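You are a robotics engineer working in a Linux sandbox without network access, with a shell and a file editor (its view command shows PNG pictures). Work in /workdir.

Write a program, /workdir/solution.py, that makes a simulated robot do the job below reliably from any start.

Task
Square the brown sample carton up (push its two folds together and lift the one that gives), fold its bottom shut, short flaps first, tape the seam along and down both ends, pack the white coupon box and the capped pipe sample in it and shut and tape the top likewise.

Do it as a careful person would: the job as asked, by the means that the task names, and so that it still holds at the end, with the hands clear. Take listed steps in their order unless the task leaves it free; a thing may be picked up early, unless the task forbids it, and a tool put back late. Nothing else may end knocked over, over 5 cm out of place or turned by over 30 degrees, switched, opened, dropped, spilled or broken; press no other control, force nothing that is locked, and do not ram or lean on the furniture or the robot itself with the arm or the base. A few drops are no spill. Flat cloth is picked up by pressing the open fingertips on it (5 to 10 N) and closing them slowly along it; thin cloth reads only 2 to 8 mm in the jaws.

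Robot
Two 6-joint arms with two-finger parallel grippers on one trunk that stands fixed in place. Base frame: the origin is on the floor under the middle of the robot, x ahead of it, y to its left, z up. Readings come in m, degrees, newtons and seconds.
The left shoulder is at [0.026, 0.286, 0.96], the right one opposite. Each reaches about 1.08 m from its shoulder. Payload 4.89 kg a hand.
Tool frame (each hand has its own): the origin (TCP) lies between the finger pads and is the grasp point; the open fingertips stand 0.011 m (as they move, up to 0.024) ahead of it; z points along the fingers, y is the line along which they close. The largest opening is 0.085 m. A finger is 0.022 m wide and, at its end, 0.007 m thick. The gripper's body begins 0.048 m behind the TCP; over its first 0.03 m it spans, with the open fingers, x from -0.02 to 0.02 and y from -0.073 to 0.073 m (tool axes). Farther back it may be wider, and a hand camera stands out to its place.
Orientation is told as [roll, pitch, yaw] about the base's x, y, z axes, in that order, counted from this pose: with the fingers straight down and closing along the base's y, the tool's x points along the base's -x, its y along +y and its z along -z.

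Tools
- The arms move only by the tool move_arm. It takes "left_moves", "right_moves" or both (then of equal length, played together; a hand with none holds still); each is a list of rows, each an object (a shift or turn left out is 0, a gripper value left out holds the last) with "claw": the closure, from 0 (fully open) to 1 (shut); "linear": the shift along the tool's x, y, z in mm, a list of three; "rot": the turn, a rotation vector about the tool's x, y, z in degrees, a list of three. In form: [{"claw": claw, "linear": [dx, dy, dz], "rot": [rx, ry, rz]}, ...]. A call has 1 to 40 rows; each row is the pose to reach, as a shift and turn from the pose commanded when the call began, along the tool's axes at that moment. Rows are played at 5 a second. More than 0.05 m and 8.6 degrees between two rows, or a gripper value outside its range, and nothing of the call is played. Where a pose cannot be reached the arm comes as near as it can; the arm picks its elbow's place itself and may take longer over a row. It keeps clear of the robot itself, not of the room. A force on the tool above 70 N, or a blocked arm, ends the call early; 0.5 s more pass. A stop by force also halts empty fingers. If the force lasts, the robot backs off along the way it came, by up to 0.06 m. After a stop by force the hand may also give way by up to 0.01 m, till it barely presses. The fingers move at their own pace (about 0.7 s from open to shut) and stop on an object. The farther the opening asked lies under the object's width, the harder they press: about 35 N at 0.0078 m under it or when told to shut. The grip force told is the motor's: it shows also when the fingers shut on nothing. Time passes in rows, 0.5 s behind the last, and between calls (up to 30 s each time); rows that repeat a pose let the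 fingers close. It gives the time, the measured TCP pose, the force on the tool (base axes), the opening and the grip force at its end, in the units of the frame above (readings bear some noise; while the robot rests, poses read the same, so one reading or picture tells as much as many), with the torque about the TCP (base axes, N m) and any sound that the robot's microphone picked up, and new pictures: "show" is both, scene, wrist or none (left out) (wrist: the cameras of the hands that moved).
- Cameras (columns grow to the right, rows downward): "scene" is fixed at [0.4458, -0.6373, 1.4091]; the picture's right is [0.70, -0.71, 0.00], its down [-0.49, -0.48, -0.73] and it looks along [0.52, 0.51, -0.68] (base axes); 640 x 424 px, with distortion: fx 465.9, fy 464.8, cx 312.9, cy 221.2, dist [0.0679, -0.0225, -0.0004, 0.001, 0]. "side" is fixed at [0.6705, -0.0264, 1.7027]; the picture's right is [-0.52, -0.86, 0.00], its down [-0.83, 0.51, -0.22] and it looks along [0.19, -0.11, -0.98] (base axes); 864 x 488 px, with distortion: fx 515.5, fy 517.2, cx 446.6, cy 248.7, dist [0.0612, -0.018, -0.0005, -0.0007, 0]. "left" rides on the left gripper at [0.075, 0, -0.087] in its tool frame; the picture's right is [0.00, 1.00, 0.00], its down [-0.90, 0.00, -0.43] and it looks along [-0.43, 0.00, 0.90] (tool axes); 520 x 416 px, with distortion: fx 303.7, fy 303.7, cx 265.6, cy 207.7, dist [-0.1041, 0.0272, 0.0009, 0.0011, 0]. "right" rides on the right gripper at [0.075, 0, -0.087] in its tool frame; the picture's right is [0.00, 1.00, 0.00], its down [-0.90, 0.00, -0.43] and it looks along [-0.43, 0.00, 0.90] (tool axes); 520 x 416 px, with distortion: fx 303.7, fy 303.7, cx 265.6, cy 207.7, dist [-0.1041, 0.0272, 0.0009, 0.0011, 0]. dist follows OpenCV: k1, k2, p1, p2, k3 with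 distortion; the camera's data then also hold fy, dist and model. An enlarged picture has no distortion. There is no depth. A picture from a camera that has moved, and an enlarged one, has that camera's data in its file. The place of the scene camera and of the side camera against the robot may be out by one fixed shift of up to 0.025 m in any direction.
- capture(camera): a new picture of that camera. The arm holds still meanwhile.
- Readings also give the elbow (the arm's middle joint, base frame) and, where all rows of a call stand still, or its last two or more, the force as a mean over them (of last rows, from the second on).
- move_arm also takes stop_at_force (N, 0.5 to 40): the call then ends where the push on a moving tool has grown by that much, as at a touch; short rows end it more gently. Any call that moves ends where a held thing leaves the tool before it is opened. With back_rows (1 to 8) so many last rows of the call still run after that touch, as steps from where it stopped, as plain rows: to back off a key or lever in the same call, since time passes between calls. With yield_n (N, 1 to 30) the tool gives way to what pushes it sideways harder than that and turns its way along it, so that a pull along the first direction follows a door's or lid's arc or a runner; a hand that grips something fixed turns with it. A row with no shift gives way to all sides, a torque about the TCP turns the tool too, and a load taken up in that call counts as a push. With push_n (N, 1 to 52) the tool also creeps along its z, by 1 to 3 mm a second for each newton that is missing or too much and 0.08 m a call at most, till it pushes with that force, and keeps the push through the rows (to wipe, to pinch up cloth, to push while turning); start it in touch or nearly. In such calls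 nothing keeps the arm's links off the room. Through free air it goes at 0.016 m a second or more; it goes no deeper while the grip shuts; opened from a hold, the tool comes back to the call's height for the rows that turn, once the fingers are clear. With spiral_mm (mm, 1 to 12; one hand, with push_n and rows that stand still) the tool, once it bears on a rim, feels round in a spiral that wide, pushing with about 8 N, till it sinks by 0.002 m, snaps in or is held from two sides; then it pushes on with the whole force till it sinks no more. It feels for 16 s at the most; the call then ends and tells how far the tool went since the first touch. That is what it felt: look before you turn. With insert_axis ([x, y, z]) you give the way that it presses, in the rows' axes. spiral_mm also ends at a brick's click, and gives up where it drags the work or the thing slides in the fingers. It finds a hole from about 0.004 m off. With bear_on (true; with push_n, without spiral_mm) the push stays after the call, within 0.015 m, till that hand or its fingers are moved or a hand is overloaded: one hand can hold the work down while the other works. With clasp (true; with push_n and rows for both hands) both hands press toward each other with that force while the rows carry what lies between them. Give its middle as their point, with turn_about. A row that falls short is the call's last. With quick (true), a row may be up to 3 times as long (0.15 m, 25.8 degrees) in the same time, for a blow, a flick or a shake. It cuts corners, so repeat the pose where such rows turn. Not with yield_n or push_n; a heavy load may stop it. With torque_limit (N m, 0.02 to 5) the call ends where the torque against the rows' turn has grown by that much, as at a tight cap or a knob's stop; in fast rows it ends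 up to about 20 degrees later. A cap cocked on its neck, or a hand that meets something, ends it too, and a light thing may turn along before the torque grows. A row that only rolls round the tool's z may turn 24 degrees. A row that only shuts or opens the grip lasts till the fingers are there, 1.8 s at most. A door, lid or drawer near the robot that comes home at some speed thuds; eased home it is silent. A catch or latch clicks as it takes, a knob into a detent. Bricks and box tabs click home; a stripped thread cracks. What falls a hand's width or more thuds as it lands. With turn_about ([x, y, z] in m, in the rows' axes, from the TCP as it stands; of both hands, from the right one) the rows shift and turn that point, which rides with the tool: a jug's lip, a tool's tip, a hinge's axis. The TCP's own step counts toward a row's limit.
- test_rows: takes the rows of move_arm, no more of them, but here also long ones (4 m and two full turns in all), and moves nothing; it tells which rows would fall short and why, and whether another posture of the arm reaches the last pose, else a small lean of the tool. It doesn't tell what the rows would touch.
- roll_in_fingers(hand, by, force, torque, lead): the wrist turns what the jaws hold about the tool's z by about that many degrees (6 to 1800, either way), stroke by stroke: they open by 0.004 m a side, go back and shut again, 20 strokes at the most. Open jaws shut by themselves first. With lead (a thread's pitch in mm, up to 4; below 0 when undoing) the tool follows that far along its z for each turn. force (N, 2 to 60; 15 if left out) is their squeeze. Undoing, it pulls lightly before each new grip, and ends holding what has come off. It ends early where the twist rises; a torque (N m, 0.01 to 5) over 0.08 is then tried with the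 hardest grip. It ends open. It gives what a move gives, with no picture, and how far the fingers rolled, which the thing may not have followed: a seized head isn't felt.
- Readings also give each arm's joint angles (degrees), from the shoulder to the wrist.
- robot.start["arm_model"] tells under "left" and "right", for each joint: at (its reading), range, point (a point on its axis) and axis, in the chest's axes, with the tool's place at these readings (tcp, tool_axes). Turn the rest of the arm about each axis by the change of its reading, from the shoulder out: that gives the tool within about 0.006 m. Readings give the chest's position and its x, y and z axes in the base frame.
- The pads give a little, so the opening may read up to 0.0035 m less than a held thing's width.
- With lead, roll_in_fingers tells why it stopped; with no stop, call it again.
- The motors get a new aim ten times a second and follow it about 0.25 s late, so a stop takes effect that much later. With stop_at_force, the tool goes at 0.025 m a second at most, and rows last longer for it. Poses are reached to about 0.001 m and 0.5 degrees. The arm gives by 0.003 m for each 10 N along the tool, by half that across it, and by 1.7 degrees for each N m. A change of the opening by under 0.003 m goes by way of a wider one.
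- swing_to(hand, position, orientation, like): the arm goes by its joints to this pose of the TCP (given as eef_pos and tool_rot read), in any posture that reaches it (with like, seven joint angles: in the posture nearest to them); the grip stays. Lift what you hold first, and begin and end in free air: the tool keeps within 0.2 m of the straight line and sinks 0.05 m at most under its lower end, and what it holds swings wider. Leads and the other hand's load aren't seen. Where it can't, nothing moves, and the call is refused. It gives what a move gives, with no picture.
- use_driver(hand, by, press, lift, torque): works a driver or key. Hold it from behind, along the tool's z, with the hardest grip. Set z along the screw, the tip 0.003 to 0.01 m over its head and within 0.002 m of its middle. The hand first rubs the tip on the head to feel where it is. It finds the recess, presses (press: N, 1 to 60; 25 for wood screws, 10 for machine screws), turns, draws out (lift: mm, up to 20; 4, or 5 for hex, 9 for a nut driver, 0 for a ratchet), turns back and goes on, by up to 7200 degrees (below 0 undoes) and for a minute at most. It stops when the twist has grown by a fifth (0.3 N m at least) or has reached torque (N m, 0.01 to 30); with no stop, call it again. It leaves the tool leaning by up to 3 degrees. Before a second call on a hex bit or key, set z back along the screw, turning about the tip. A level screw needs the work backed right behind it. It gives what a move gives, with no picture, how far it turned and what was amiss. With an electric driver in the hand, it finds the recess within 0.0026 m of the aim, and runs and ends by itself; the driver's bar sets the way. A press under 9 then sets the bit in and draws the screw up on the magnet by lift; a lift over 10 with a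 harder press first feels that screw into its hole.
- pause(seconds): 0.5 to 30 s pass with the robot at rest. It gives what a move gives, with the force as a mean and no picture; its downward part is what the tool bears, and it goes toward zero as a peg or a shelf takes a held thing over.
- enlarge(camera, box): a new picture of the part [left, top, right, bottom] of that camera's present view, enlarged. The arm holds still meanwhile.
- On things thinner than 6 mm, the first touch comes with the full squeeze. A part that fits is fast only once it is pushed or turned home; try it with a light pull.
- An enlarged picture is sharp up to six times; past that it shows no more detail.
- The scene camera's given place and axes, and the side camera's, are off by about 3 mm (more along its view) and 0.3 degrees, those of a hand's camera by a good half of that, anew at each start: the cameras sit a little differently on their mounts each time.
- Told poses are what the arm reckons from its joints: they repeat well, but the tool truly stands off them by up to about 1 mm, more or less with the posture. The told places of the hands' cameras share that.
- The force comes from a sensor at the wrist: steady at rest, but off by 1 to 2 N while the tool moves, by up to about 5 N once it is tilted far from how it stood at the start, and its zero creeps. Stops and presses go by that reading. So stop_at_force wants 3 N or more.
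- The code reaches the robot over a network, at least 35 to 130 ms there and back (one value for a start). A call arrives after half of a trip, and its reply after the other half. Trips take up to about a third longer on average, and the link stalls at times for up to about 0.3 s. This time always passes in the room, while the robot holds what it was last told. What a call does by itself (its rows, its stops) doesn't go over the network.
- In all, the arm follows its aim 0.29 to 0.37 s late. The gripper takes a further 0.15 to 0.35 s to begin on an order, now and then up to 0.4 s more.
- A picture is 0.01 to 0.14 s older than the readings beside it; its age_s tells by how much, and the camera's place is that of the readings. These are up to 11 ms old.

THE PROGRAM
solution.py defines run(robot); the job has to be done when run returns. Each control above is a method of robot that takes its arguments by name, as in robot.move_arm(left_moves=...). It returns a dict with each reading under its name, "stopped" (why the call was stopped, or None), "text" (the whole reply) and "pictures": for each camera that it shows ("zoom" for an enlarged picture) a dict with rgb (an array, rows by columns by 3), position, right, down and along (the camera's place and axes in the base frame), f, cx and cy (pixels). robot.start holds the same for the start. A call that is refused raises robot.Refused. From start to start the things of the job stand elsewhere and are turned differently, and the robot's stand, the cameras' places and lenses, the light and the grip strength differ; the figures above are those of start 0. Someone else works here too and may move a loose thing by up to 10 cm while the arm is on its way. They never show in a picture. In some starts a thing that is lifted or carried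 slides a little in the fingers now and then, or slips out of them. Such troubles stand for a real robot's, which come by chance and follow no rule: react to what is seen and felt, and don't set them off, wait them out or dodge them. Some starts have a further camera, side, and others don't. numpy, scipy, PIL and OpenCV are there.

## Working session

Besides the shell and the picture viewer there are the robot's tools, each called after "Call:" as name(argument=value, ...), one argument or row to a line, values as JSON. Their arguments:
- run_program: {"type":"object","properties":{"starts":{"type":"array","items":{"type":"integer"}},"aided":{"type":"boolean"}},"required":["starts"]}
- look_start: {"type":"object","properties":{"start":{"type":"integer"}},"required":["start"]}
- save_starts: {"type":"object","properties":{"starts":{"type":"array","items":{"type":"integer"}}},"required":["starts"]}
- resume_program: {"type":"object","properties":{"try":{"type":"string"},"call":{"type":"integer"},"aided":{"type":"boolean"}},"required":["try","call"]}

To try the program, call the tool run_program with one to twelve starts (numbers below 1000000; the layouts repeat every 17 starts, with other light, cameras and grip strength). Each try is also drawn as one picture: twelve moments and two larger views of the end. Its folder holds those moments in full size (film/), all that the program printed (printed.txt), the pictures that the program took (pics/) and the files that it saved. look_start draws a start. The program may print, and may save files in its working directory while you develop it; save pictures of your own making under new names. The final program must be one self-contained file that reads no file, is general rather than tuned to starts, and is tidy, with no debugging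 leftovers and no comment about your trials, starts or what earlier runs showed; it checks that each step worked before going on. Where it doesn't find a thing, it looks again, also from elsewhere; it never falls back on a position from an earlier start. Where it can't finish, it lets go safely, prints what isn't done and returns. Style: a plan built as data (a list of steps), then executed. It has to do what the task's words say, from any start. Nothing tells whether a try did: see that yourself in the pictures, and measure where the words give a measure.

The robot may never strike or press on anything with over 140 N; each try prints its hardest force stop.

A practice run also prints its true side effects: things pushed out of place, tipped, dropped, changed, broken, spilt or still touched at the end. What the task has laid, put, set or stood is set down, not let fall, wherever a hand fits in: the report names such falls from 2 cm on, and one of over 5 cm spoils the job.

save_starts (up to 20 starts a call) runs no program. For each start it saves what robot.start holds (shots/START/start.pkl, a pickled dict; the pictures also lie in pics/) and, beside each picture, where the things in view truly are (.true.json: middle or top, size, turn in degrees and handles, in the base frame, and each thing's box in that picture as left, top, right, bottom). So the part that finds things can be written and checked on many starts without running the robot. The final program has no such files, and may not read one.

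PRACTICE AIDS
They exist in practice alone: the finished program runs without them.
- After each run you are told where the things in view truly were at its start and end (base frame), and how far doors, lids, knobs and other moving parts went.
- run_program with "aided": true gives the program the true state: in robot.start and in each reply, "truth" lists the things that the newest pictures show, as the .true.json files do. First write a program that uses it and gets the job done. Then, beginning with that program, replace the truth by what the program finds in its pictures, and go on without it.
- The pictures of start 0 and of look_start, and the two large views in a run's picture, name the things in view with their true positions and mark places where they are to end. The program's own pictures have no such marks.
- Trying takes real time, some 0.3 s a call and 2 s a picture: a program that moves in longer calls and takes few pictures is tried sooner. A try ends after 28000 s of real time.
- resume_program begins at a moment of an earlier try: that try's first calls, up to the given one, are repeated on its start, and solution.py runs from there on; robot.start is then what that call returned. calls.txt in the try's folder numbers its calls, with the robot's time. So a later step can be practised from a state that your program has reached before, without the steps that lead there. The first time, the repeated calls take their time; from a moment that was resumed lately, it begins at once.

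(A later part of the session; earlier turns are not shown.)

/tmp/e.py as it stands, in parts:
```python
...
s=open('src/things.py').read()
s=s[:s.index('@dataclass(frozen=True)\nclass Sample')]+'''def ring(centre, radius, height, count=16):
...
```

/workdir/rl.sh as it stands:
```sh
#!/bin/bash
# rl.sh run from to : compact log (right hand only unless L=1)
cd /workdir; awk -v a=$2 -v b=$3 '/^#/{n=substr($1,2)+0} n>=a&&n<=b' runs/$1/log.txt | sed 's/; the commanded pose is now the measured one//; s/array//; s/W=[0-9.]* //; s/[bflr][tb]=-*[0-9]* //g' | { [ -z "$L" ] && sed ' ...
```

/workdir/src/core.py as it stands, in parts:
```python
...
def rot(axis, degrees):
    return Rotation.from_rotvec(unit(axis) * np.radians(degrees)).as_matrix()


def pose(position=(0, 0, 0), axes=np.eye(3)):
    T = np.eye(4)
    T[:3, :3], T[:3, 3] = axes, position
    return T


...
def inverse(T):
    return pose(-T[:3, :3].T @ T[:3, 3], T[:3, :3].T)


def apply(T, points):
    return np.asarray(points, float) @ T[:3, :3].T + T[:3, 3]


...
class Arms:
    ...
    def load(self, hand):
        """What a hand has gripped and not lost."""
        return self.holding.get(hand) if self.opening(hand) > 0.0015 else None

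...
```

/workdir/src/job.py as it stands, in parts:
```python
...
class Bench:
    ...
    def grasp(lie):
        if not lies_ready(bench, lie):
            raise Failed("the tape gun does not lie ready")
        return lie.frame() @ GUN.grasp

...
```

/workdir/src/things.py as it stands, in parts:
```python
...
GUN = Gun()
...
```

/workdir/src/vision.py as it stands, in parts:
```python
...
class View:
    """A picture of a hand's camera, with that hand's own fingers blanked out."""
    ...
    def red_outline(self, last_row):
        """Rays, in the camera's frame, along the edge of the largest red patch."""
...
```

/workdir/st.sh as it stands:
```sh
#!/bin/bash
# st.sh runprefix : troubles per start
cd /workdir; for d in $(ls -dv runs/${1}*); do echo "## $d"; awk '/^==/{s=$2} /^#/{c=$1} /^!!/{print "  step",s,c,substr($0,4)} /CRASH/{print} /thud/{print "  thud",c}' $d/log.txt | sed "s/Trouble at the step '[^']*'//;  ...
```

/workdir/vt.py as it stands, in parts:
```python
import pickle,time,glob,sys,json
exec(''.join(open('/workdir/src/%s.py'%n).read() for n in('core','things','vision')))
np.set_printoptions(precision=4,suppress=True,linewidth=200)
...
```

```bash
cd /workdir && ./st.sh 039; ./rl.sh 039_start12 0 999 | head -150 | cut -c1-150
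```

```text
## runs/039_start12
  step 8 #125 Trouble at 'tape the bottom': : stopped in row 7 (right hand): the held thing left the tool
  step 8 #133 Trouble at 'tape the bottom': the carton does not have the shape that it should
  step 8 #167 Trouble at 'tape the bottom': : stopped in row 9 (right hand): the held thing left the tool
  step 8 #175 Trouble at 'tape the bottom': the carton does not have the shape that it should
  step 8 #188 Trouble at 'tape the bottom': : stopped in row 24 (right hand): the held thing left the tool
  step 8 #196 Trouble at 'tape the bottom': the carton does not have the shape that it should
  step 8 #206 Trouble at 'tape the bottom': the right fingers stand 0.0000 m apart, not 0.0220 m
  step 8 #214 Trouble at 'tape the bottom': the carton does not have the shape that it should
  step 9 #324 DONE
== 8 tape the bottom @112
#113  R[635,-248,1157] F[0.2,-1.2,0.2] o84.8 C[739,23,866] y179 t90
#114  R[690,-478,1060] F[-0.2,-0.3,0.9] o84.8 C[739,23,866] y179 t90
  look2 tape gun (0, ([ 0.727 , -0.494 , -0.8965])) [0.63] err (array([0.3, 0.5, 0. ]), -1.0, 0) 0.8s
#117  R[768,-495,849] F[-0.1,-0.7,1.5] o56.0 C[739,23,866] y179 t90
  look3 tape gun (0, ([ 0.726 , -0.493 , -0.8965])) [0.47] err (array([-0.7,  1.5,  0. ]), -1.0, 0) 1.6s
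#119  R[768,-494,839] F[0.2,-0.5,1.3] o56.0 C[739,23,866] y179 t90
#120  R[768,-494,769] F[0.0,-0.2,1.2] o56.0 C[739,23,866] y179 t90
#121  R[768,-494,770] F[0.8,-0.2,0.7] o22.0 g28 C[739,23,866] y179 t90
  look4 held [-2.7  0.   2. ] 1.0 err [-0.5  0.1]
#123  R[715,-444,1134] F[-0.6,-0.7,-4.4] o22.0 C[739,23,866] y179 t90
  look5 held [-1.2  0.  13. ] 2.3 err [1.3 8.3]
#125  R[782,-270,1184] F[-0.6,-0.7,0.2] o0.0 | stopped in row 7 (right hand): the held thing left the tool C[739,23,866] y179 t90
!! Trouble at 'tape the bottom': a move ended early: stopped in row 7 (right hand): the held thing left the tool
#126 R[782,-271,1184] F[-0.7,-0.8,0.2] o60.8 C[739,23,866] y179 t90
#127 R[782,-271,1184] F[-0.5,-0.8,0.4] o60.8 C[739,23,866] y179 t90
#128  L[635,149,1158] F[-0.6,0.5,0.4] o60.0 C[739,23,866] y179 t90
#129  L[635,149,1159] F[-0.5,0.7,0.7] o85.2 C[739,23,866] y179 t90
#130  R[782,-271,1184] F[-0.4,-0.9,0.0] o60.8 C[739,23,866] y179 t90
#131  R[635,-250,1160] F[-0.1,-0.6,0.3] o85.2 C[739,23,866] y179 t90
#132 R[635,-250,1160] F[-0.2,-0.9,0.2] o85.2 C[739,23,866] y179 t90
#133 R[635,-250,1159] F[-0.3,-0.8,0.0] o85.2 C[739,23,866] y179 t90
  look6 carton [ 0.734  -0.052  -1.6628] [0.23, 0.28] 90.0 (90.0, 50.0) (0.0, 0.0) err (([-2.8,  1.8, -0.5]), 179.0, 90) 0.4s
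!! Trouble at 'tape the bottom': the carton does not have the shape that it should
#136  R[635,-250,1159] F[-0.1,-0.9,0.1] o85.2 C[739,23,866] y179 t90
#137  R[689,-477,1060] F[-0.1,-0.1,0.4] o85.2 C[739,23,866] y179 t90
  look8 tape gun None [0.07, 0.1, 0.08, 0.09] err ([0.868, -0.164, 0.769], -146.0, 0) 3.3s
#140  R[689,-477,1061] F[-0.2,-0.4,0.5] o85.2 C[739,23,866] y179 t90
#141  R[649,-500,1060] F[0.1,-0.5,0.6] o85.2 C[739,23,866] y179 t90
  look9 tape gun None [0.35, 0.19, 0.18, 0.21] err ([0.868, -0.164, 0.769], -146.0, 0) 18.0s
#143  R[649,-500,1060] F[-0.1,-0.3,1.2] o85.2 C[739,23,866] y179 t90
#144  R[750,-250,1060] F[-0.6,-0.7,0.5] o85.2 C[739,23,866] y179 t90
  look10 tape gun (0, ([   0.935 ,   -0.099 , -146.7352])) [0.53] err (array([-1.7, -1.6,  0. ]), -146.0, 0) 4.3s
#146 test_rows C[739,23,866] y179 t90
#147 test_rows C[739,23,866] y179 t90
#148 test_rows C[739,23,866] y179 t90
#149 test_rows C[739,23,866] y179 t90
#150  R[921,-110,897] F[-0.4,-0.9,0.4] o70.4 C[739,23,866] y179 t90
#151  R[921,-111,777] F[0.0,-0.5,0.7] o70.4 C[738,24,866] y179 t90
#152  R[921,-111,777] F[0.2,-0.4,0.6] o22.0 g29 C[738,24,866] y179 t90
#153  R[758,-431,778] F[-0.9,0.1,0.4] o22.0 C[738,24,866] y179 t90
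#154  R[744,-459,778] F[-0.6,0.2,-0.1] o22.0 C[738,24,866] y179 t90
#155  R[744,-459,778] F[-0.3,0.2,0.5] o60.4 C[738,24,866] y179 t90
#156  R[765,-471,845] F[-0.8,0.0,0.3] o60.4 C[738,24,866] y179 t90
#157  R[764,-470,1041] F[-0.7,0.1,-0.2] o60.4 C[738,24,866] y179 t90
#158  R[689,-478,1060] F[-0.2,-0.2,0.7] o85.2 C[738,24,866] y179 t90
  look12 tape gun (0, ([  0.7263,  -0.4498, -27.4942])) [0.59] err (array([-0. ,  0.8,  0. ]), -27.0, 0) 0.8s
#161  R[763,-470,850] F[0.0,0.3,1.3] o56.4 C[738,24,866] y179 t90
  look13 tape gun (0, ([  0.7263,  -0.4488, -27.1953])) [0.47] err (array([0.1, 2.3, 0. ]), -27.0, 0) 1.7s
#163  R[764,-469,841] F[-0.3,0.8,1.1] o56.4 C[738,24,866] y179 t90
#164  R[764,-469,770] F[0.3,0.6,1.4] o56.4 C[738,24,866] y179 t90
#165  R[764,-469,770] F[0.8,-0.3,1.7] o22.0 g28 C[738,24,866] y179 t90
  look14 held [1.3 0.  0.7] -0.5 err [2.9 1.6]
#167  R[748,-452,867] F[0.0,-0.1,0.9] o0.0 | stopped in row 9 (right hand): the held thing left the tool C[738,24,866] y179 t90
!! Trouble at 'tape the bottom': a move ended early: stopped in row 9 (right hand): the held thing left the tool
#168 R[747,-451,867] F[-0.3,0.2,0.7] o60.4 C[738,24,866] y179 t90
#169 R[746,-451,1039] F[-0.6,0.1,0.8] o60.4 C[738,24,866] y179 t90
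#170  L[635,150,1161] F[-0.3,0.8,1.0] o60.0 C[738,24,866] y179 t90
#171  L[635,151,1161] F[-0.3,0.7,0.6] o85.2 C[738,24,866] y179 t90
#172  R[746,-451,1039] F[0.2,0.3,0.8] o60.4 C[738,24,866] y179 t90
#173  R[631,-250,1158] F[0.0,-0.6,0.2] o85.2 C[738,24,866] y179 t90
#174 R[631,-250,1158] F[0.0,-0.5,0.2] o85.2 C[738,24,866] y179 t90
#175 R[635,-250,1160] F[-0.4,-0.6,0.4] o85.2 C[738,24,866] y179 t90
  look15 carton [ 0.732  -0.051  -1.6628] [0.23, 0.29] 90.0 (90.0, 50.0) (0.0, 0.0) err (([-3.8,  1.8, -0.5]), 179.0, 90) 0.4s
!! Trouble at 'tape the bottom': the carton does not have the shape that it should
#178  R[635,-250,1160] F[-0.4,-0.7,0.5] o85.2 C[738,24,866] y179 t90
#179  R[688,-476,1058] F[0.2,0.1,1.0] o85.2 C[738,24,866] y179 t90
  look17 tape gun (0, ([  0.7223,  -0.4398, -33.1723])) [0.58] err (array([-1.2,  0.9,  0. ]), -33.0, 0) 0.9s
#182  R[759,-462,848] F[0.2,-0.1,1.2] o56.4 C[738,24,866] y179 t90
  look18 tape gun (0, ([  0.7223,  -0.4388, -33.1723])) [0.47] err (array([-1.2,  1.9,  0. ]), -33.0, 0) 2.4s
#184  R[758,-461,839] F[0.1,0.8,1.6] o56.4 C[738,24,866] y179 t90
#185  R[758,-461,769] F[0.1,0.8,1.6] o56.4 C[738,24,866] y179 t90
#186  R[758,-461,769] F[0.5,0.1,1.8] o22.0 g28 C[738,24,866] y179 t90
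  look19 held [-2.3  0.  -1.5] 0.5 err [ 2.1 -1. ]
#188  R[716,-413,1034] F[0.6,-1.6,-1.3] o0.0 | stopped in row 24 (right hand): the held thing left the tool C[738,24,866] y179 t90
!! Trouble at 'tape the bottom': a move ended early: stopped in row 24 (right hand): the held thing left the tool
#189 R[715,-412,1034] F[-0.2,-0.7,0.0] o60.0 C[738,24,866] y179 t90
#190 R[715,-412,1040] F[-0.1,-0.6,0.3] o60.0 C[738,24,866] y179 t90
#191  L[635,150,1159] F[-0.2,0.8,0.5] o60.0 C[738,24,866] y179 t90
#192  L[634,151,1160] F[-0.6,0.7,-0.1] o85.2 C[738,24,866] y179 t90
#193  R[715,-412,1040] F[-0.3,-0.6,-0.1] o60.0 C[738,24,866] y179 t90
#194  R[634,-248,1158] F[0.1,-0.6,0.4] o84.8 C[738,24,866] y179 t90
#195 R[634,-248,1158] F[-0.1,-0.8,0.3] o84.8 C[738,24,866] y179 t90
#196 R[635,-250,1160] F[-0.3,-0.6,0.1] o84.8 C[738,24,866] y179 t90
  look20 carton [ 0.731  -0.051  -1.6628] [0.23, 0.28] 90.0 (90.0, 50.0) (0.0, 0.0) err (([-4.8,  1.8, -0.5]), 179.0, 90) 0.6s
!! Trouble at 'tape the bottom': the carton does not have the shape that it should
#199  R[635,-250,1160] F[-0.1,-0.9,0.5] o84.8 C[738,24,866] y179 t90
#200  R[681,-475,1061] F[0.1,0.3,0.7] o84.8 C[738,24,866] y179 t90
  look22 tape gun (0, ([ 0.6803, -0.4968, 91.7469])) [0.36] err (array([  9.4, -71.3,   0. ]), -104.0, 0) 1.1s
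#203 test_rows C[738,24,866] y179 t90
#204  R[681,-479,897] F[-0.3,-0.2,0.8] o70.0 C[738,24,866] y179 t90
#205  R[682,-479,777] F[-0.3,-0.4,0.6] o70.0 C[738,24,866] y179 t90
#206  R[681,-479,777] F[-0.3,-0.4,0.7] o0.0 g22 C[738,24,866] y179 t90
!! Trouble at 'tape the bottom': the right fingers stand 0.0000 m apart, not 0.0220 m
#207 R[681,-479,777] F[0.2,-0.3,0.8] o60.4 C[738,24,866] y179 t90
#208 R[680,-479,1040] F[0.1,-0.3,0.4] o60.4 C[738,24,866] y179 t90
#209  L[635,150,1160] F[-0.6,0.6,0.2] o60.0 C[738,24,866] y179 t90
#210  L[636,150,1159] F[0.4,0.7,0.1] o85.2 C[738,24,866] y179 t90
#211  R[680,-479,1040] F[-0.4,-0.7,0.4] o60.4 C[738,24,866] y179 t90
#212  R[635,-251,1161] F[0.1,-1.2,0.9] o85.2 C[738,24,866] y179 t90
#213 R[635,-251,1161] F[0.1,-0.9,0.4] o85.2 C[738,24,866] y179 t90
#214 R[635,-250,1160] F[-0.2,-0.5,0.4] o85.2 C[738,24,866] y179 t90
  look23 carton [ 0.73   -0.052  -1.1085] [0.22, 0.27] 90.0 (90.0, 50.0) (0.0, 0.0) err (([-6.5,  0.8, -0.5]), 179.0, 90) 0.4s
!! Trouble at 'tape the bottom': the carton does not have the shape that it should
#217  R[635,-250,1160] F[-0.3,-0.4,0.4] o85.2 C[738,24,866] y179 t90
#218  R[530,-404,1061] F[0.1,0.2,1.0] o85.2 C[738,24,866] y179 t90
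  look25 tape gun None [0.34, 0.25, 0.2, 0.22] err ([0.65, -0.332, 0.769], -104.0, 0) 3.5s
#221  R[530,-404,1061] F[0.0,0.2,0.8] o85.2 C[738,24,866] y179 t90
#222  R[651,-500,1061] F[-0.3,0.1,1.0] o85.2 C[738,24,866] y179 t90
  look26 tape gun (0, ([   0.656 ,   -0.236 , -104.5974])) [0.6] err (array([-0.3,  0.5,  0. ]), -104.0, 0) 4.6s
#224 test_rows C[738,24,866] y179 t90
#225  R[650,-254,896] F[-0.5,0.8,1.2] o70.4 C[738,24,866] y179 t90
#226  R[651,-255,777] F[-0.3,0.6,1.2] o70.4 C[738,24,866] y179 t90
#227  R[651,-255,777] F[-0.3,0.9,1.8] o22.0 g29 C[738,24,866] y179 t90
#228  R[742,-472,778] F[-0.2,-0.3,-1.2] o22.0 C[738,24,866] y179 t90
#229  R[743,-493,779] F[0.2,-0.3,-1.3] o22.0 C[738,24,866] y179 t90
#230  R[744,-494,779] F[-0.2,0.2,0.6] o60.4 C[738,24,866] y179 t90
#231  R[726,-494,846] F[0.3,0.1,1.0] o60.4 C[738,24,866] y179 t90
#232  R[726,-493,1041] F[0.0,-0.2,0.5] o60.4 C[738,24,866] y179 t90
#233  R[691,-477,1061] F[0.5,0.1,0.4] o85.2 C[738,24,866] y179 t90
  look28 tape gun (0, ([ 0.724 , -0.491 , -1.7931])) [0.62] err (array([-0.5,  2. ,  0. ]), -1.0, 0) 1.2s
#236  R[767,-493,851] F[0.4,-0.2,1.2] o56.4 C[738,24,866] y179 t90
  look29 tape gun (0, ([ 0.724 , -0.491 , -2.0919])) [0.46] err (array([-0.4,  1.6,  0. ]), -1.0, 0) 2.7s
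#238  R[767,-493,841] F[0.2,0.1,1.3] o56.4 C[738,24,866] y179 t90
#239  R[767,-493,771] F[0.4,0.2,1.5] o56.4 C[738,24,866] y179 t90
#240  R[767,-493,771] F[0.9,0.3,1.1] o22.0 g29 C[738,24,866] y179 t90
  look30 held [2.1 0.  1.9] -0.1 err [3.5 2.4]
#242  R[715,-442,1135] F[0.2,-0.9,-4.5] o22.0 C[738,24,866] y179 t90
  look31 held [0. 0. 1.] -0.1 err [ 0.7 -0.9]
#244  R[782,-254,1183] F[-0.4,-0.5,-3.9] o22.0 C[738,24,866] y179 t90
  look32 held [0.1 0.  1.4] -0.3 err [0.6 1.5]
#246 R[781,-254,1183] F[0.0,-0.5,-4.2] o22.0 C[738,24,866] y179 t90
#247  L[680,-52,933] F[-1.2,0.0,12.9] o86.4 C[738,25,866] y179 t90
#248 R[781,-254,1183] F[-0.2,-0.7,-4.1] o22.0 C[738,25,866] y179 t90
#249 R[874,-56,1147] F[0.1,-0.8,-3.8] o22.0 C[738,25,866] y179 t90
  look33 held [-0.  0.  1.] -0.3 err [0.3 1.5]
#251 R[874,-56,1065] F[-0.4,-0.9,-3.8] o22.0 C[738,25,866] y179 t90
#252 R[859,-57,1065] F[3.9,-1.2,-3.6] o22.0 | heard: rip C[738,25,866] y179 t90
#253 R[857,-56,1065] F[5.0,-1.0,-3.9] o22.0 C[737,25,866] y179 t90
#254 R[856,-57,1078] F[5.3,-0.9,-4.6] o22.0 | heard: rip C[737,25,866] y179 t90
#255 R[855,-56,1091] F[5.2,-1.0,-4.8] o22.4 C[737,25,866] y179 t90
#256 R[856,-56,1104] F[4.7,-1.0,-4.9] o22.4 | heard: rip C[737,25,866] y179 t90
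#257 R[849,-56,1124] F[2.9,-0.6,-1.3] o22.4 | heard: rip C[737,25,866] y178 t90
  look34 held [-0.1  0.   3.4] -2.2 err [1.  7.7]
#259 R[838,-58,1126] F[1.0,-0.4,3.2] o22.0 C[737,25,866] y178 t90
#260 R[821,-58,1126] F[0.8,-0.9,3.7] o22.0 | heard: rip C[737,25,866] y178 t90
#261 R[804,-58,1126] F[1.1,-0.6,3.7] o22.0 | heard: rip C[737,25,866] y178 t90
#262 R[787,-57,1126] F[1.2,-0.8,4.3] o22.0 | heard: rip C[737,25,866] y178 t90
#263 R[771,-57,1126] F[1.1,-0.8,4.4] o22.0 | heard: rip C[737,25,866] y178 t90
#264 R[754,-57,1126] F[0.6,-0.9,2.7] o22.0 | heard: rip C[737,25,866] y178 t90
```

```bash
cd /workdir && cat exp/stubs.py; cat /tmp/t3.py; cat lay.py | head -40; cat kin.py
```

```text
P={S.BOX:S.Lie(S.BOX,0,np.array([.844,-.059,67])),S.PIPE:S.Lie(S.PIPE,0,np.array([.651,-.096,0])),S.GUN:S.Lie(S.GUN,0,np.array([.76,-.62,5.]))}
S.Eyes.find_carton=lambda s,shapes,views,middle,reach:(shapes[3 if shapes[0].corner==S.FLAT and len(shapes)>3 else 0],np.array([.72,-.36,17]) if reach[0]>.15 else np.array(middle))
def ft(s,thing,views,near,*a,**k):
    if sys._getframe(2).f_code.co_name=='put_aside': P[thing]=S.Lie(thing,0,np.array([*s.arms.told['left'][:2,3],0]))
    if sys._getframe(1).f_code.co_name=='check_packed': return S.Lie(thing,0,near+[.03,0,0])
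    return P[thing]
S.Eyes.find_thing=ft
S.Eyes.gun_in_hand=lambda s:S.GUN.grasp
_ts=S.Eyes.taped_shares
S.Eyes.taped_shares=lambda s,*a:[1+0*v for v in _ts(s,*a)]
S.Arms.check_grip=lambda *a:None
S.Arms.press_down=lambda s,h,at,f:s.go({h:at(0)})
S.Taping.pressing=lambda s,n:7
import sys; sys.path.insert(0,'/workdir')
exec(open('/workdir/mock.py').read().replace("r=Robot(); S.run(r); print('mock calls',r.n); os.system('grep -A12 CRASH log.txt')",""))
import itertools
for home in itertools.product((.68,.82),(-.3,-.72),(-30,28)):
    r=Robot(); b=S.Bench.__new__(S.Bench); S.Eyes=S._Eyes if 0 else S.Eyes; b.__init__(r); b.gun_home=np.array(home)
    way=[f@S.GUN.grasp for f in S.rearing(home)]; q=kin.track('right',[S.pose([.6,home[1],1.06],S.pitched(8)),way[0]],v=False); Q=[];E=[]
    b.carton=S.Carton(S.rot(S.Y,180),90,(90,50)); b.carton_place=np.array([.725,max(-.05,home[1]+.3),0]); T=S.Taping(b)
    P=way+[S.raised(way[-1],z) for z in(.05,.1,.15,.2)]
    P+=[S.blend(P[-1],T.gun(.05,.07,8,-.2),t) for t in np.linspace(0,1,10)]; P+=[S.blend(P[-1],T.gun(T.WALL+.015,.035,8),t) for t in np.linspace(0,1,10)]
    for W in P: q,e,_=kin.ik('right',W,q); Q.append(q); E.append(e)
    print(home,round(max(E),3),np.min(Q,0).round(),np.max(Q,0).round())
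import json,glob,numpy as np,cv2,pickle
def things(s):
    d={}
    for f in sorted(glob.glob(f'/workdir/shots/{s}/pics/*.true.json')):
        for t in json.load(open(f))['things']: d[t['name']]=t
    return d
if __name__=='__main__':
  for s in range(17):
    d=things(s); c=d['brown sample carton']; yaw=c['yaw']+90; a=np.radians(yaw)
    m=np.array(c['centre'][:2])-0.076*np.array([-np.sin(a),np.cos(a)])
    g=d.get('red tape gun'); b=d.get('white coupon box'); p=d.get('capped pipe sample')
    st=pickle.load(open(f'shots/{s}/start.pkl','rb'))
    print(s,'flat mid',m.round(2),yaw,'box',b and (b['centre'][:2],b['yaw']),'pipe',p and p['centre'][:2],'gun',g and (g['handles'][0][:2],g['yaw']),'cam',np.round(st['pictures']['scene']['position'],2),'side' in st['pictures'],[n for n in d if 'carton' not in n and n not in('red tape gun','white coupon box','capped pipe sample')])
import pickle,numpy as np
exec(open('/workdir/src/core.py').read())
np.set_printoptions(precision=3,suppress=True,linewidth=160)
S=pickle.load(open('/workdir/shots/0/start.pkl','rb'))
def fk(h,q,full=False):
    m=S['arm_model'][h];T=pose([0,0,0.96]);J=[];P=[]
    for i in (0,1,3,4,5,6):
        P.append(apply(T,m['point'][i]));J.append(T[:3,:3]@m['axis'][i])
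        T=T@pose(m["point"][i],rot(m["axis"][i],q[len(P)-1]-m["at"][i]))@pose(-np.array(m["point"][i]))
    u,_,v=np.linalg.svd(np.array(m['tool_axes']).T)
    T=T@pose(m['tcp'],u@v)
    if full: return T,np.array([np.r_[np.cross(a,T[:3,3]-p),a] for a,p in zip(J,P)]).T,np.array(P)
    return T
def q0(h): return np.array(S['arm_model'][h]['at'])[[0,1,3,4,5,6]]
LIM=np.array(S['arm_model']['left']['range'])[[0,1,3,4,5,6]]
def ik(h,T,q):
    q=q.copy()
    for it in range(30):
        F,J,P=fk(h,q,True)
        e=np.r_[T[:3,3]-F[:3,3],F[:3,:3]@np.radians(turn_between(F,T))]
        if np.linalg.norm(e)<2e-4: break
        d=J.T@np.linalg.solve(J@J.T+1e-5*np.eye(6),e)
        d*=min(1,0.3/np.abs(d).max())
        q=np.clip(q+np.degrees(d),LIM[:,0],LIM[:,1])
    return q,np.linalg.norm(e),P
def track(h,Ts,q=None,v=True):
    q=q0(h) if q is None else q;A=fk(h,q)
    for T in Ts:
        n=int(max(np.linalg.norm(T[:3,3]-A[:3,3])/0.04,np.linalg.norm(turn_between(A,T))/8))+1;w=0;mj=0
        for i in range(n):
            qq,e,P=ik(h,blend(A,T,(i+1)/n),q);w=max(w,e);mj=max(mj,abs(qq-q).max());q=qq
        A=T
        if v: print(h,T[:3,3],'q',q.round(0),'err %.3f/%.3f step %d'%(e,w,mj),'w1',P[3],'w2',P[4])
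    return q
```

```bash
cd /workdir && cat lk.py && python3 lk.py 3 039_start12:4 039_start12:5 039_start12:31 039_start12:33 039_start12:34 039_start12:22
```

```text
# lk.py cols run:look ...
import sys,pickle,glob,cv2,numpy as np
ims=[]
for a in sys.argv[2:]:
    r,k=a.split(':'); L=pickle.load(open(glob.glob('/workdir/runs/%s*/**/look%03d.pkl'%(r,int(k)),recursive=True)[0],'rb'))
    for h,p in L['pics'].items():
        im=cv2.resize(cv2.imdecode(p['rgb'],1)[...,::-1],(520,416)).copy(); cv2.putText(im,a+h,(5,15),0,.5,(0,255,255)); ims.append(im)
c=int(sys.argv[1]); ims+=[ims[0]*0]*(-len(ims)%c)
cv2.imwrite('/workdir/v/b.png',np.vstack([np.hstack(ims[i:i+c]) for i in range(0,len(ims),c)]))
```

View /workdir/v/b.png

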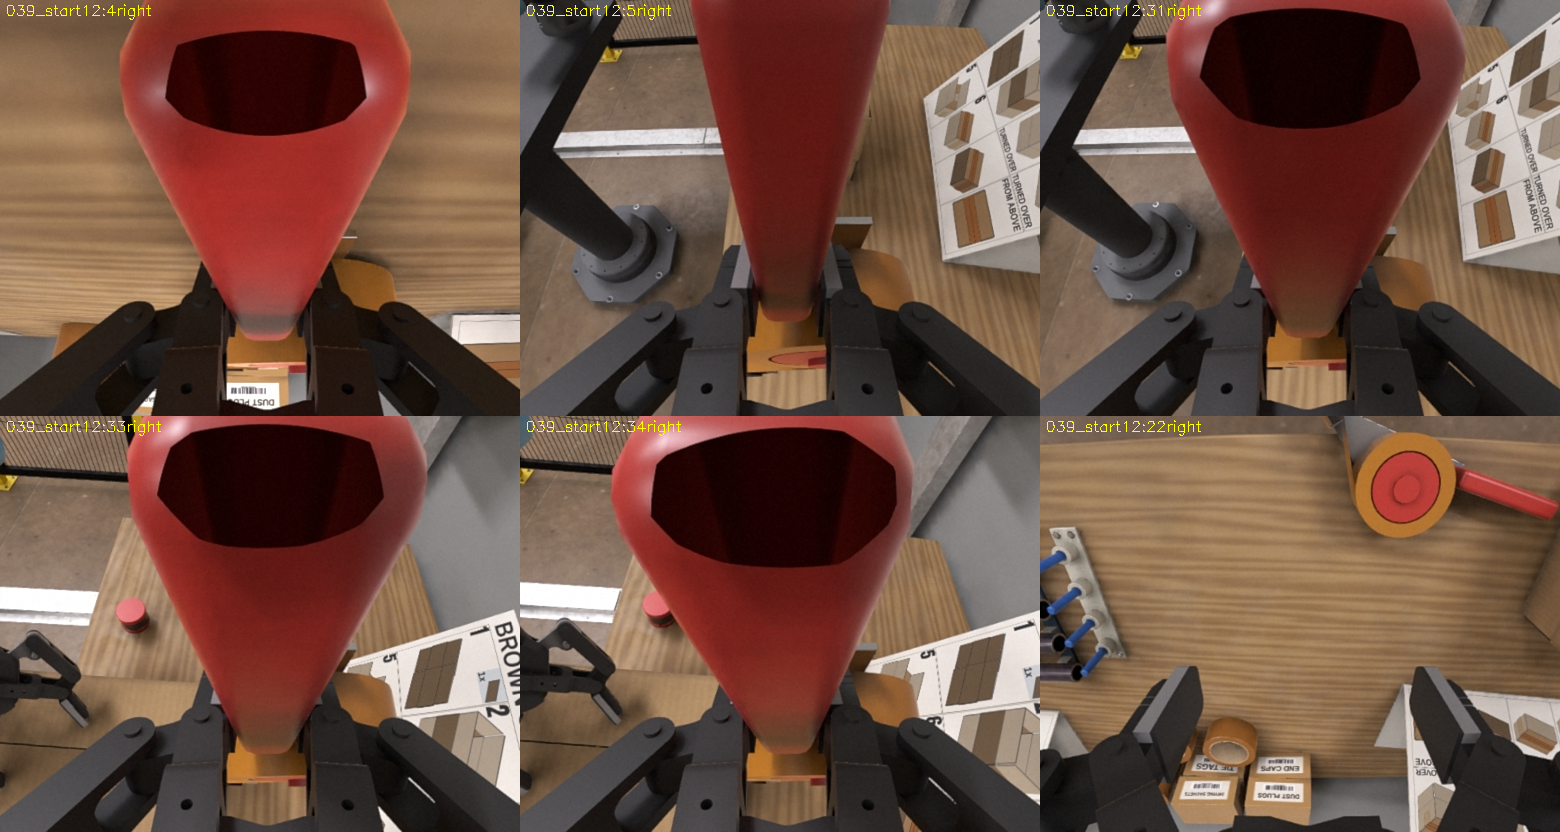

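```bash
cd /workdir && cat > /tmp/h1.py <<'EOF'
import sys,glob,pickle,cv2,numpy as np
src=''.join(open('/workdir/src/%s.py'%n).read() for n in('core','things','vision','eyes'))
exec(src)
np.set_printoptions(precision=1,suppress=True,linewidth=200)
out=[]
for f in sorted(glob.glob('/workdir/runs/03[4-9]*/**/look*.pkl',recursive=True)):
    try: L=pickle.load(open(f,'rb'))
    except Exception as e: continue
    if L.get('kind')!='held': continue
    t=L['truth'].get('red tape gun')
    if not t: continue
    p=dict(L['pics']['right']); p['rgb']=cv2.imdecode(p['rgb'],1)
    out.append((f.split('/')[3]+':'+f[-7:-4],p,t))
pickle.dump(out,open('/tmp/held.pkl','wb'))
print(len(out))
ims=[]
for n,p,t in out:
    G=GUN.grasp@inverse(p['tool']); h,c=apply(G,t['handles'][0]),apply(G,t['centre'])
    im=cv2.resize(p['rgb'][290:416,200:340,::-1],None,fx=1,fy=1).copy(); cv2.putText(im,n.replace('_start',':'),(0,10),0,.35,(0,255,255)); cv2.putText(im,'%d %d'%(h[2]*1000-32,(h+(c-h)*2.52)[2]*1000-29),(0,120),0,.4,(0,255,255)); ims.append(im)
ims=ims[::2][:77]
c=11; ims+=[ims[0]*0]*(-len(ims)%c)
cv2.imwrite('/workdir/v/b.png',np.vstack([np.hstack(ims[i:i+c]) for i in range(0,len(ims),c)]))
EOF
python3 /tmp/h1.py
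```

```text
231
```

View /workdir/v/b.png

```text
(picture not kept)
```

```bash
cd /workdir && cat > /tmp/h2.py <<'EOF'
import sys,glob,pickle,cv2,numpy as np
src=''.join(open('/workdir/src/%s.py'%n).read() for n in('core','things','vision','eyes'))
exec(src)
np.set_printoptions(precision=1,suppress=True,linewidth=200)
def fitit(p,twist,last=300):
    view=View(p,p['tool'],p['opening']); rays=view.red_outline(last); camera=inverse(p['tool'])@view.camera
    depths=np.geomspace(0.012,0.2,120)
    def grasp(s): return pose(GUN.grasp[:3,3]+s[:3]/1000, rot(Z,s[4]*twist)@rot(Y,s[3])@GUN.grasp[:3,:3])
    def misses(s):
        points=apply(grasp(s)@camera,rays[:,None]*depths[:,None])
        beyond=abs(points-GUN.handle)-GUN.handle_half_size+GUN.handle_rounding
        d=np.linalg.norm(np.maximum(beyond,0),axis=2)+np.minimum(beyond.max(axis=2),0)
        return ((d-GUN.handle_rounding)/depths).min(axis=1)*p['f']
    def fit(g):
        b=((-50,-10,-15,-45,-8),(20,10,30,15,8))
        r=least_squares(misses,g,bounds=b,loss='soft_l1'); return least_squares(misses,r.x,bounds=b,loss='cauchy',f_scale=1.5)
    best=min(map(fit,([0,0,0,0,0],[-10,0,18,-28,0])),key=lambda r:r.cost)
    return grasp(best.x*[1,0,1,1,0]),best
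for n,p,t in pickle.load(open('/tmp/held.pkl','rb')):
    if not n.startswith('039'): continue
    o=[]
    for tw in (0,1):
        g,b=fitit(p,tw); G=g@inverse(p['tool']); h,c=apply(G,t['handles'][0]),apply(G,t['centre'])
        o+=[b.x,round(b.cost),np.array([h[0]*1000,(h+(c-h)*2.52)[2]*1000-29])]
    print(n,*o)
EOF
python3 /tmp/h2.py
```

```text
039_start12:004 [-2.7 -0.3  2.   1.   0. ] 37 [-0.5  0.1] [-2.7 -0.8  1.8  1.1 -0.3] 32 [-0.5 -0.6]
039_start12:005 [-3.8 -0.6 15.1  3.2  0. ] 95 [-1.5  7.1] [-3.8 -0.5 15.1  3.2  0.1] 93 [-1.4  7.2]
039_start12:014 [-1.4 -0.9  2.6  0.4  0. ] 30 [0.2 0.3] [-1.4 -0.9  2.6  0.4  0. ] 30 [0.2 0.2]
039_start12:019 [-3.7 -1.4  1.1  0.9  0. ] 47 [0.7 0.2] [-3.7 -0.8  0.7  1.2  0.4] 40 [ 0.7 -1. ]
039_start12:030 [-1.6 -0.4  3.   0.8  0. ] 38 [-0.2  0.4] [-1.6 -0.7  2.9  0.8 -0.2] 35 [-0.2  0.2]
039_start12:031 [-1.6 -0.8  4.   0.7  0. ] 159 [-0.9 -0.6] [-1.6 -1.   4.   0.7 -0.1] 157 [-0.9 -0.4]
039_start12:032 [-1.5 -0.7  4.4  0.5  0. ] 152 [-1.1  1.8] [-1.5 -0.6  4.4  0.5  0. ] 152 [-1.1  1.8]
039_start12:033 [-1.7 -0.9  4.   0.4  0. ] 164 [-1.3  1.8] [-1.7 -0.7  4.   0.4  0.1] 163 [-1.3  1.9]
039_start12:034 [-1.8  1.6  6.3 -1.4  0. ] 168 [-0.8  8. ] [-1.9 -0.3  4.3 -0.2 -1.2] 122 [-0.9  1.8]
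039_start12:035 [-2.  -1.6  4.4 -0.4  0. ] 83 [-0.7  1.4] [-2.  -0.5  4.4 -0.3  0.7] 46 [-0.7  1.2]
```

```bash
cd /workdir && for n in "coupon box" "pipe sample" "tape gun"; do echo $n; cat runs/03[6-9]*/log.txt | grep "look[0-9]* $n" | python3 -c "
import sys,re,numpy as np
good=[];bad=[]
for l in sys.stdin:
    m=re.search(r'\[([\d., -]+)\] err (.*)',l); sc=max(map(float,m[1].split(',')))
    if ' None ' in l: bad.append(('N',sc)); continue
    e=re.search(r'\[([^\]]*)\]',m[2])
    if not e: continue
    e=np.array([float(x) for x in e[1].split(',')])
    (good if abs(e).max()<8 else bad).append(sc)
print('good',len(good),np.percentile(good,[0,2,10,50,100]).round(2),sorted(good)[:8]); print('bad',bad)
"; done
```

```text
coupon box
good 60 [0.34 0.44 0.51 0.59 0.62] [0.34, 0.44, 0.45, 0.49, 0.49, 0.51, 0.51, 0.53]
bad []
pipe sample
good 53 [0.53 0.53 0.59 0.66 0.72] [0.53, 0.53, 0.54, 0.58, 0.58, 0.59, 0.59, 0.6]
bad []
tape gun
good 140 [0.38 0.43 0.48 0.61 0.68] [0.38, 0.39, 0.41, 0.43, 0.43, 0.44, 0.46, 0.46]
bad [0.36, ('N', 0.33), ('N', 0.1), ('N', 0.35), 0.36, ('N', 0.34)]
```

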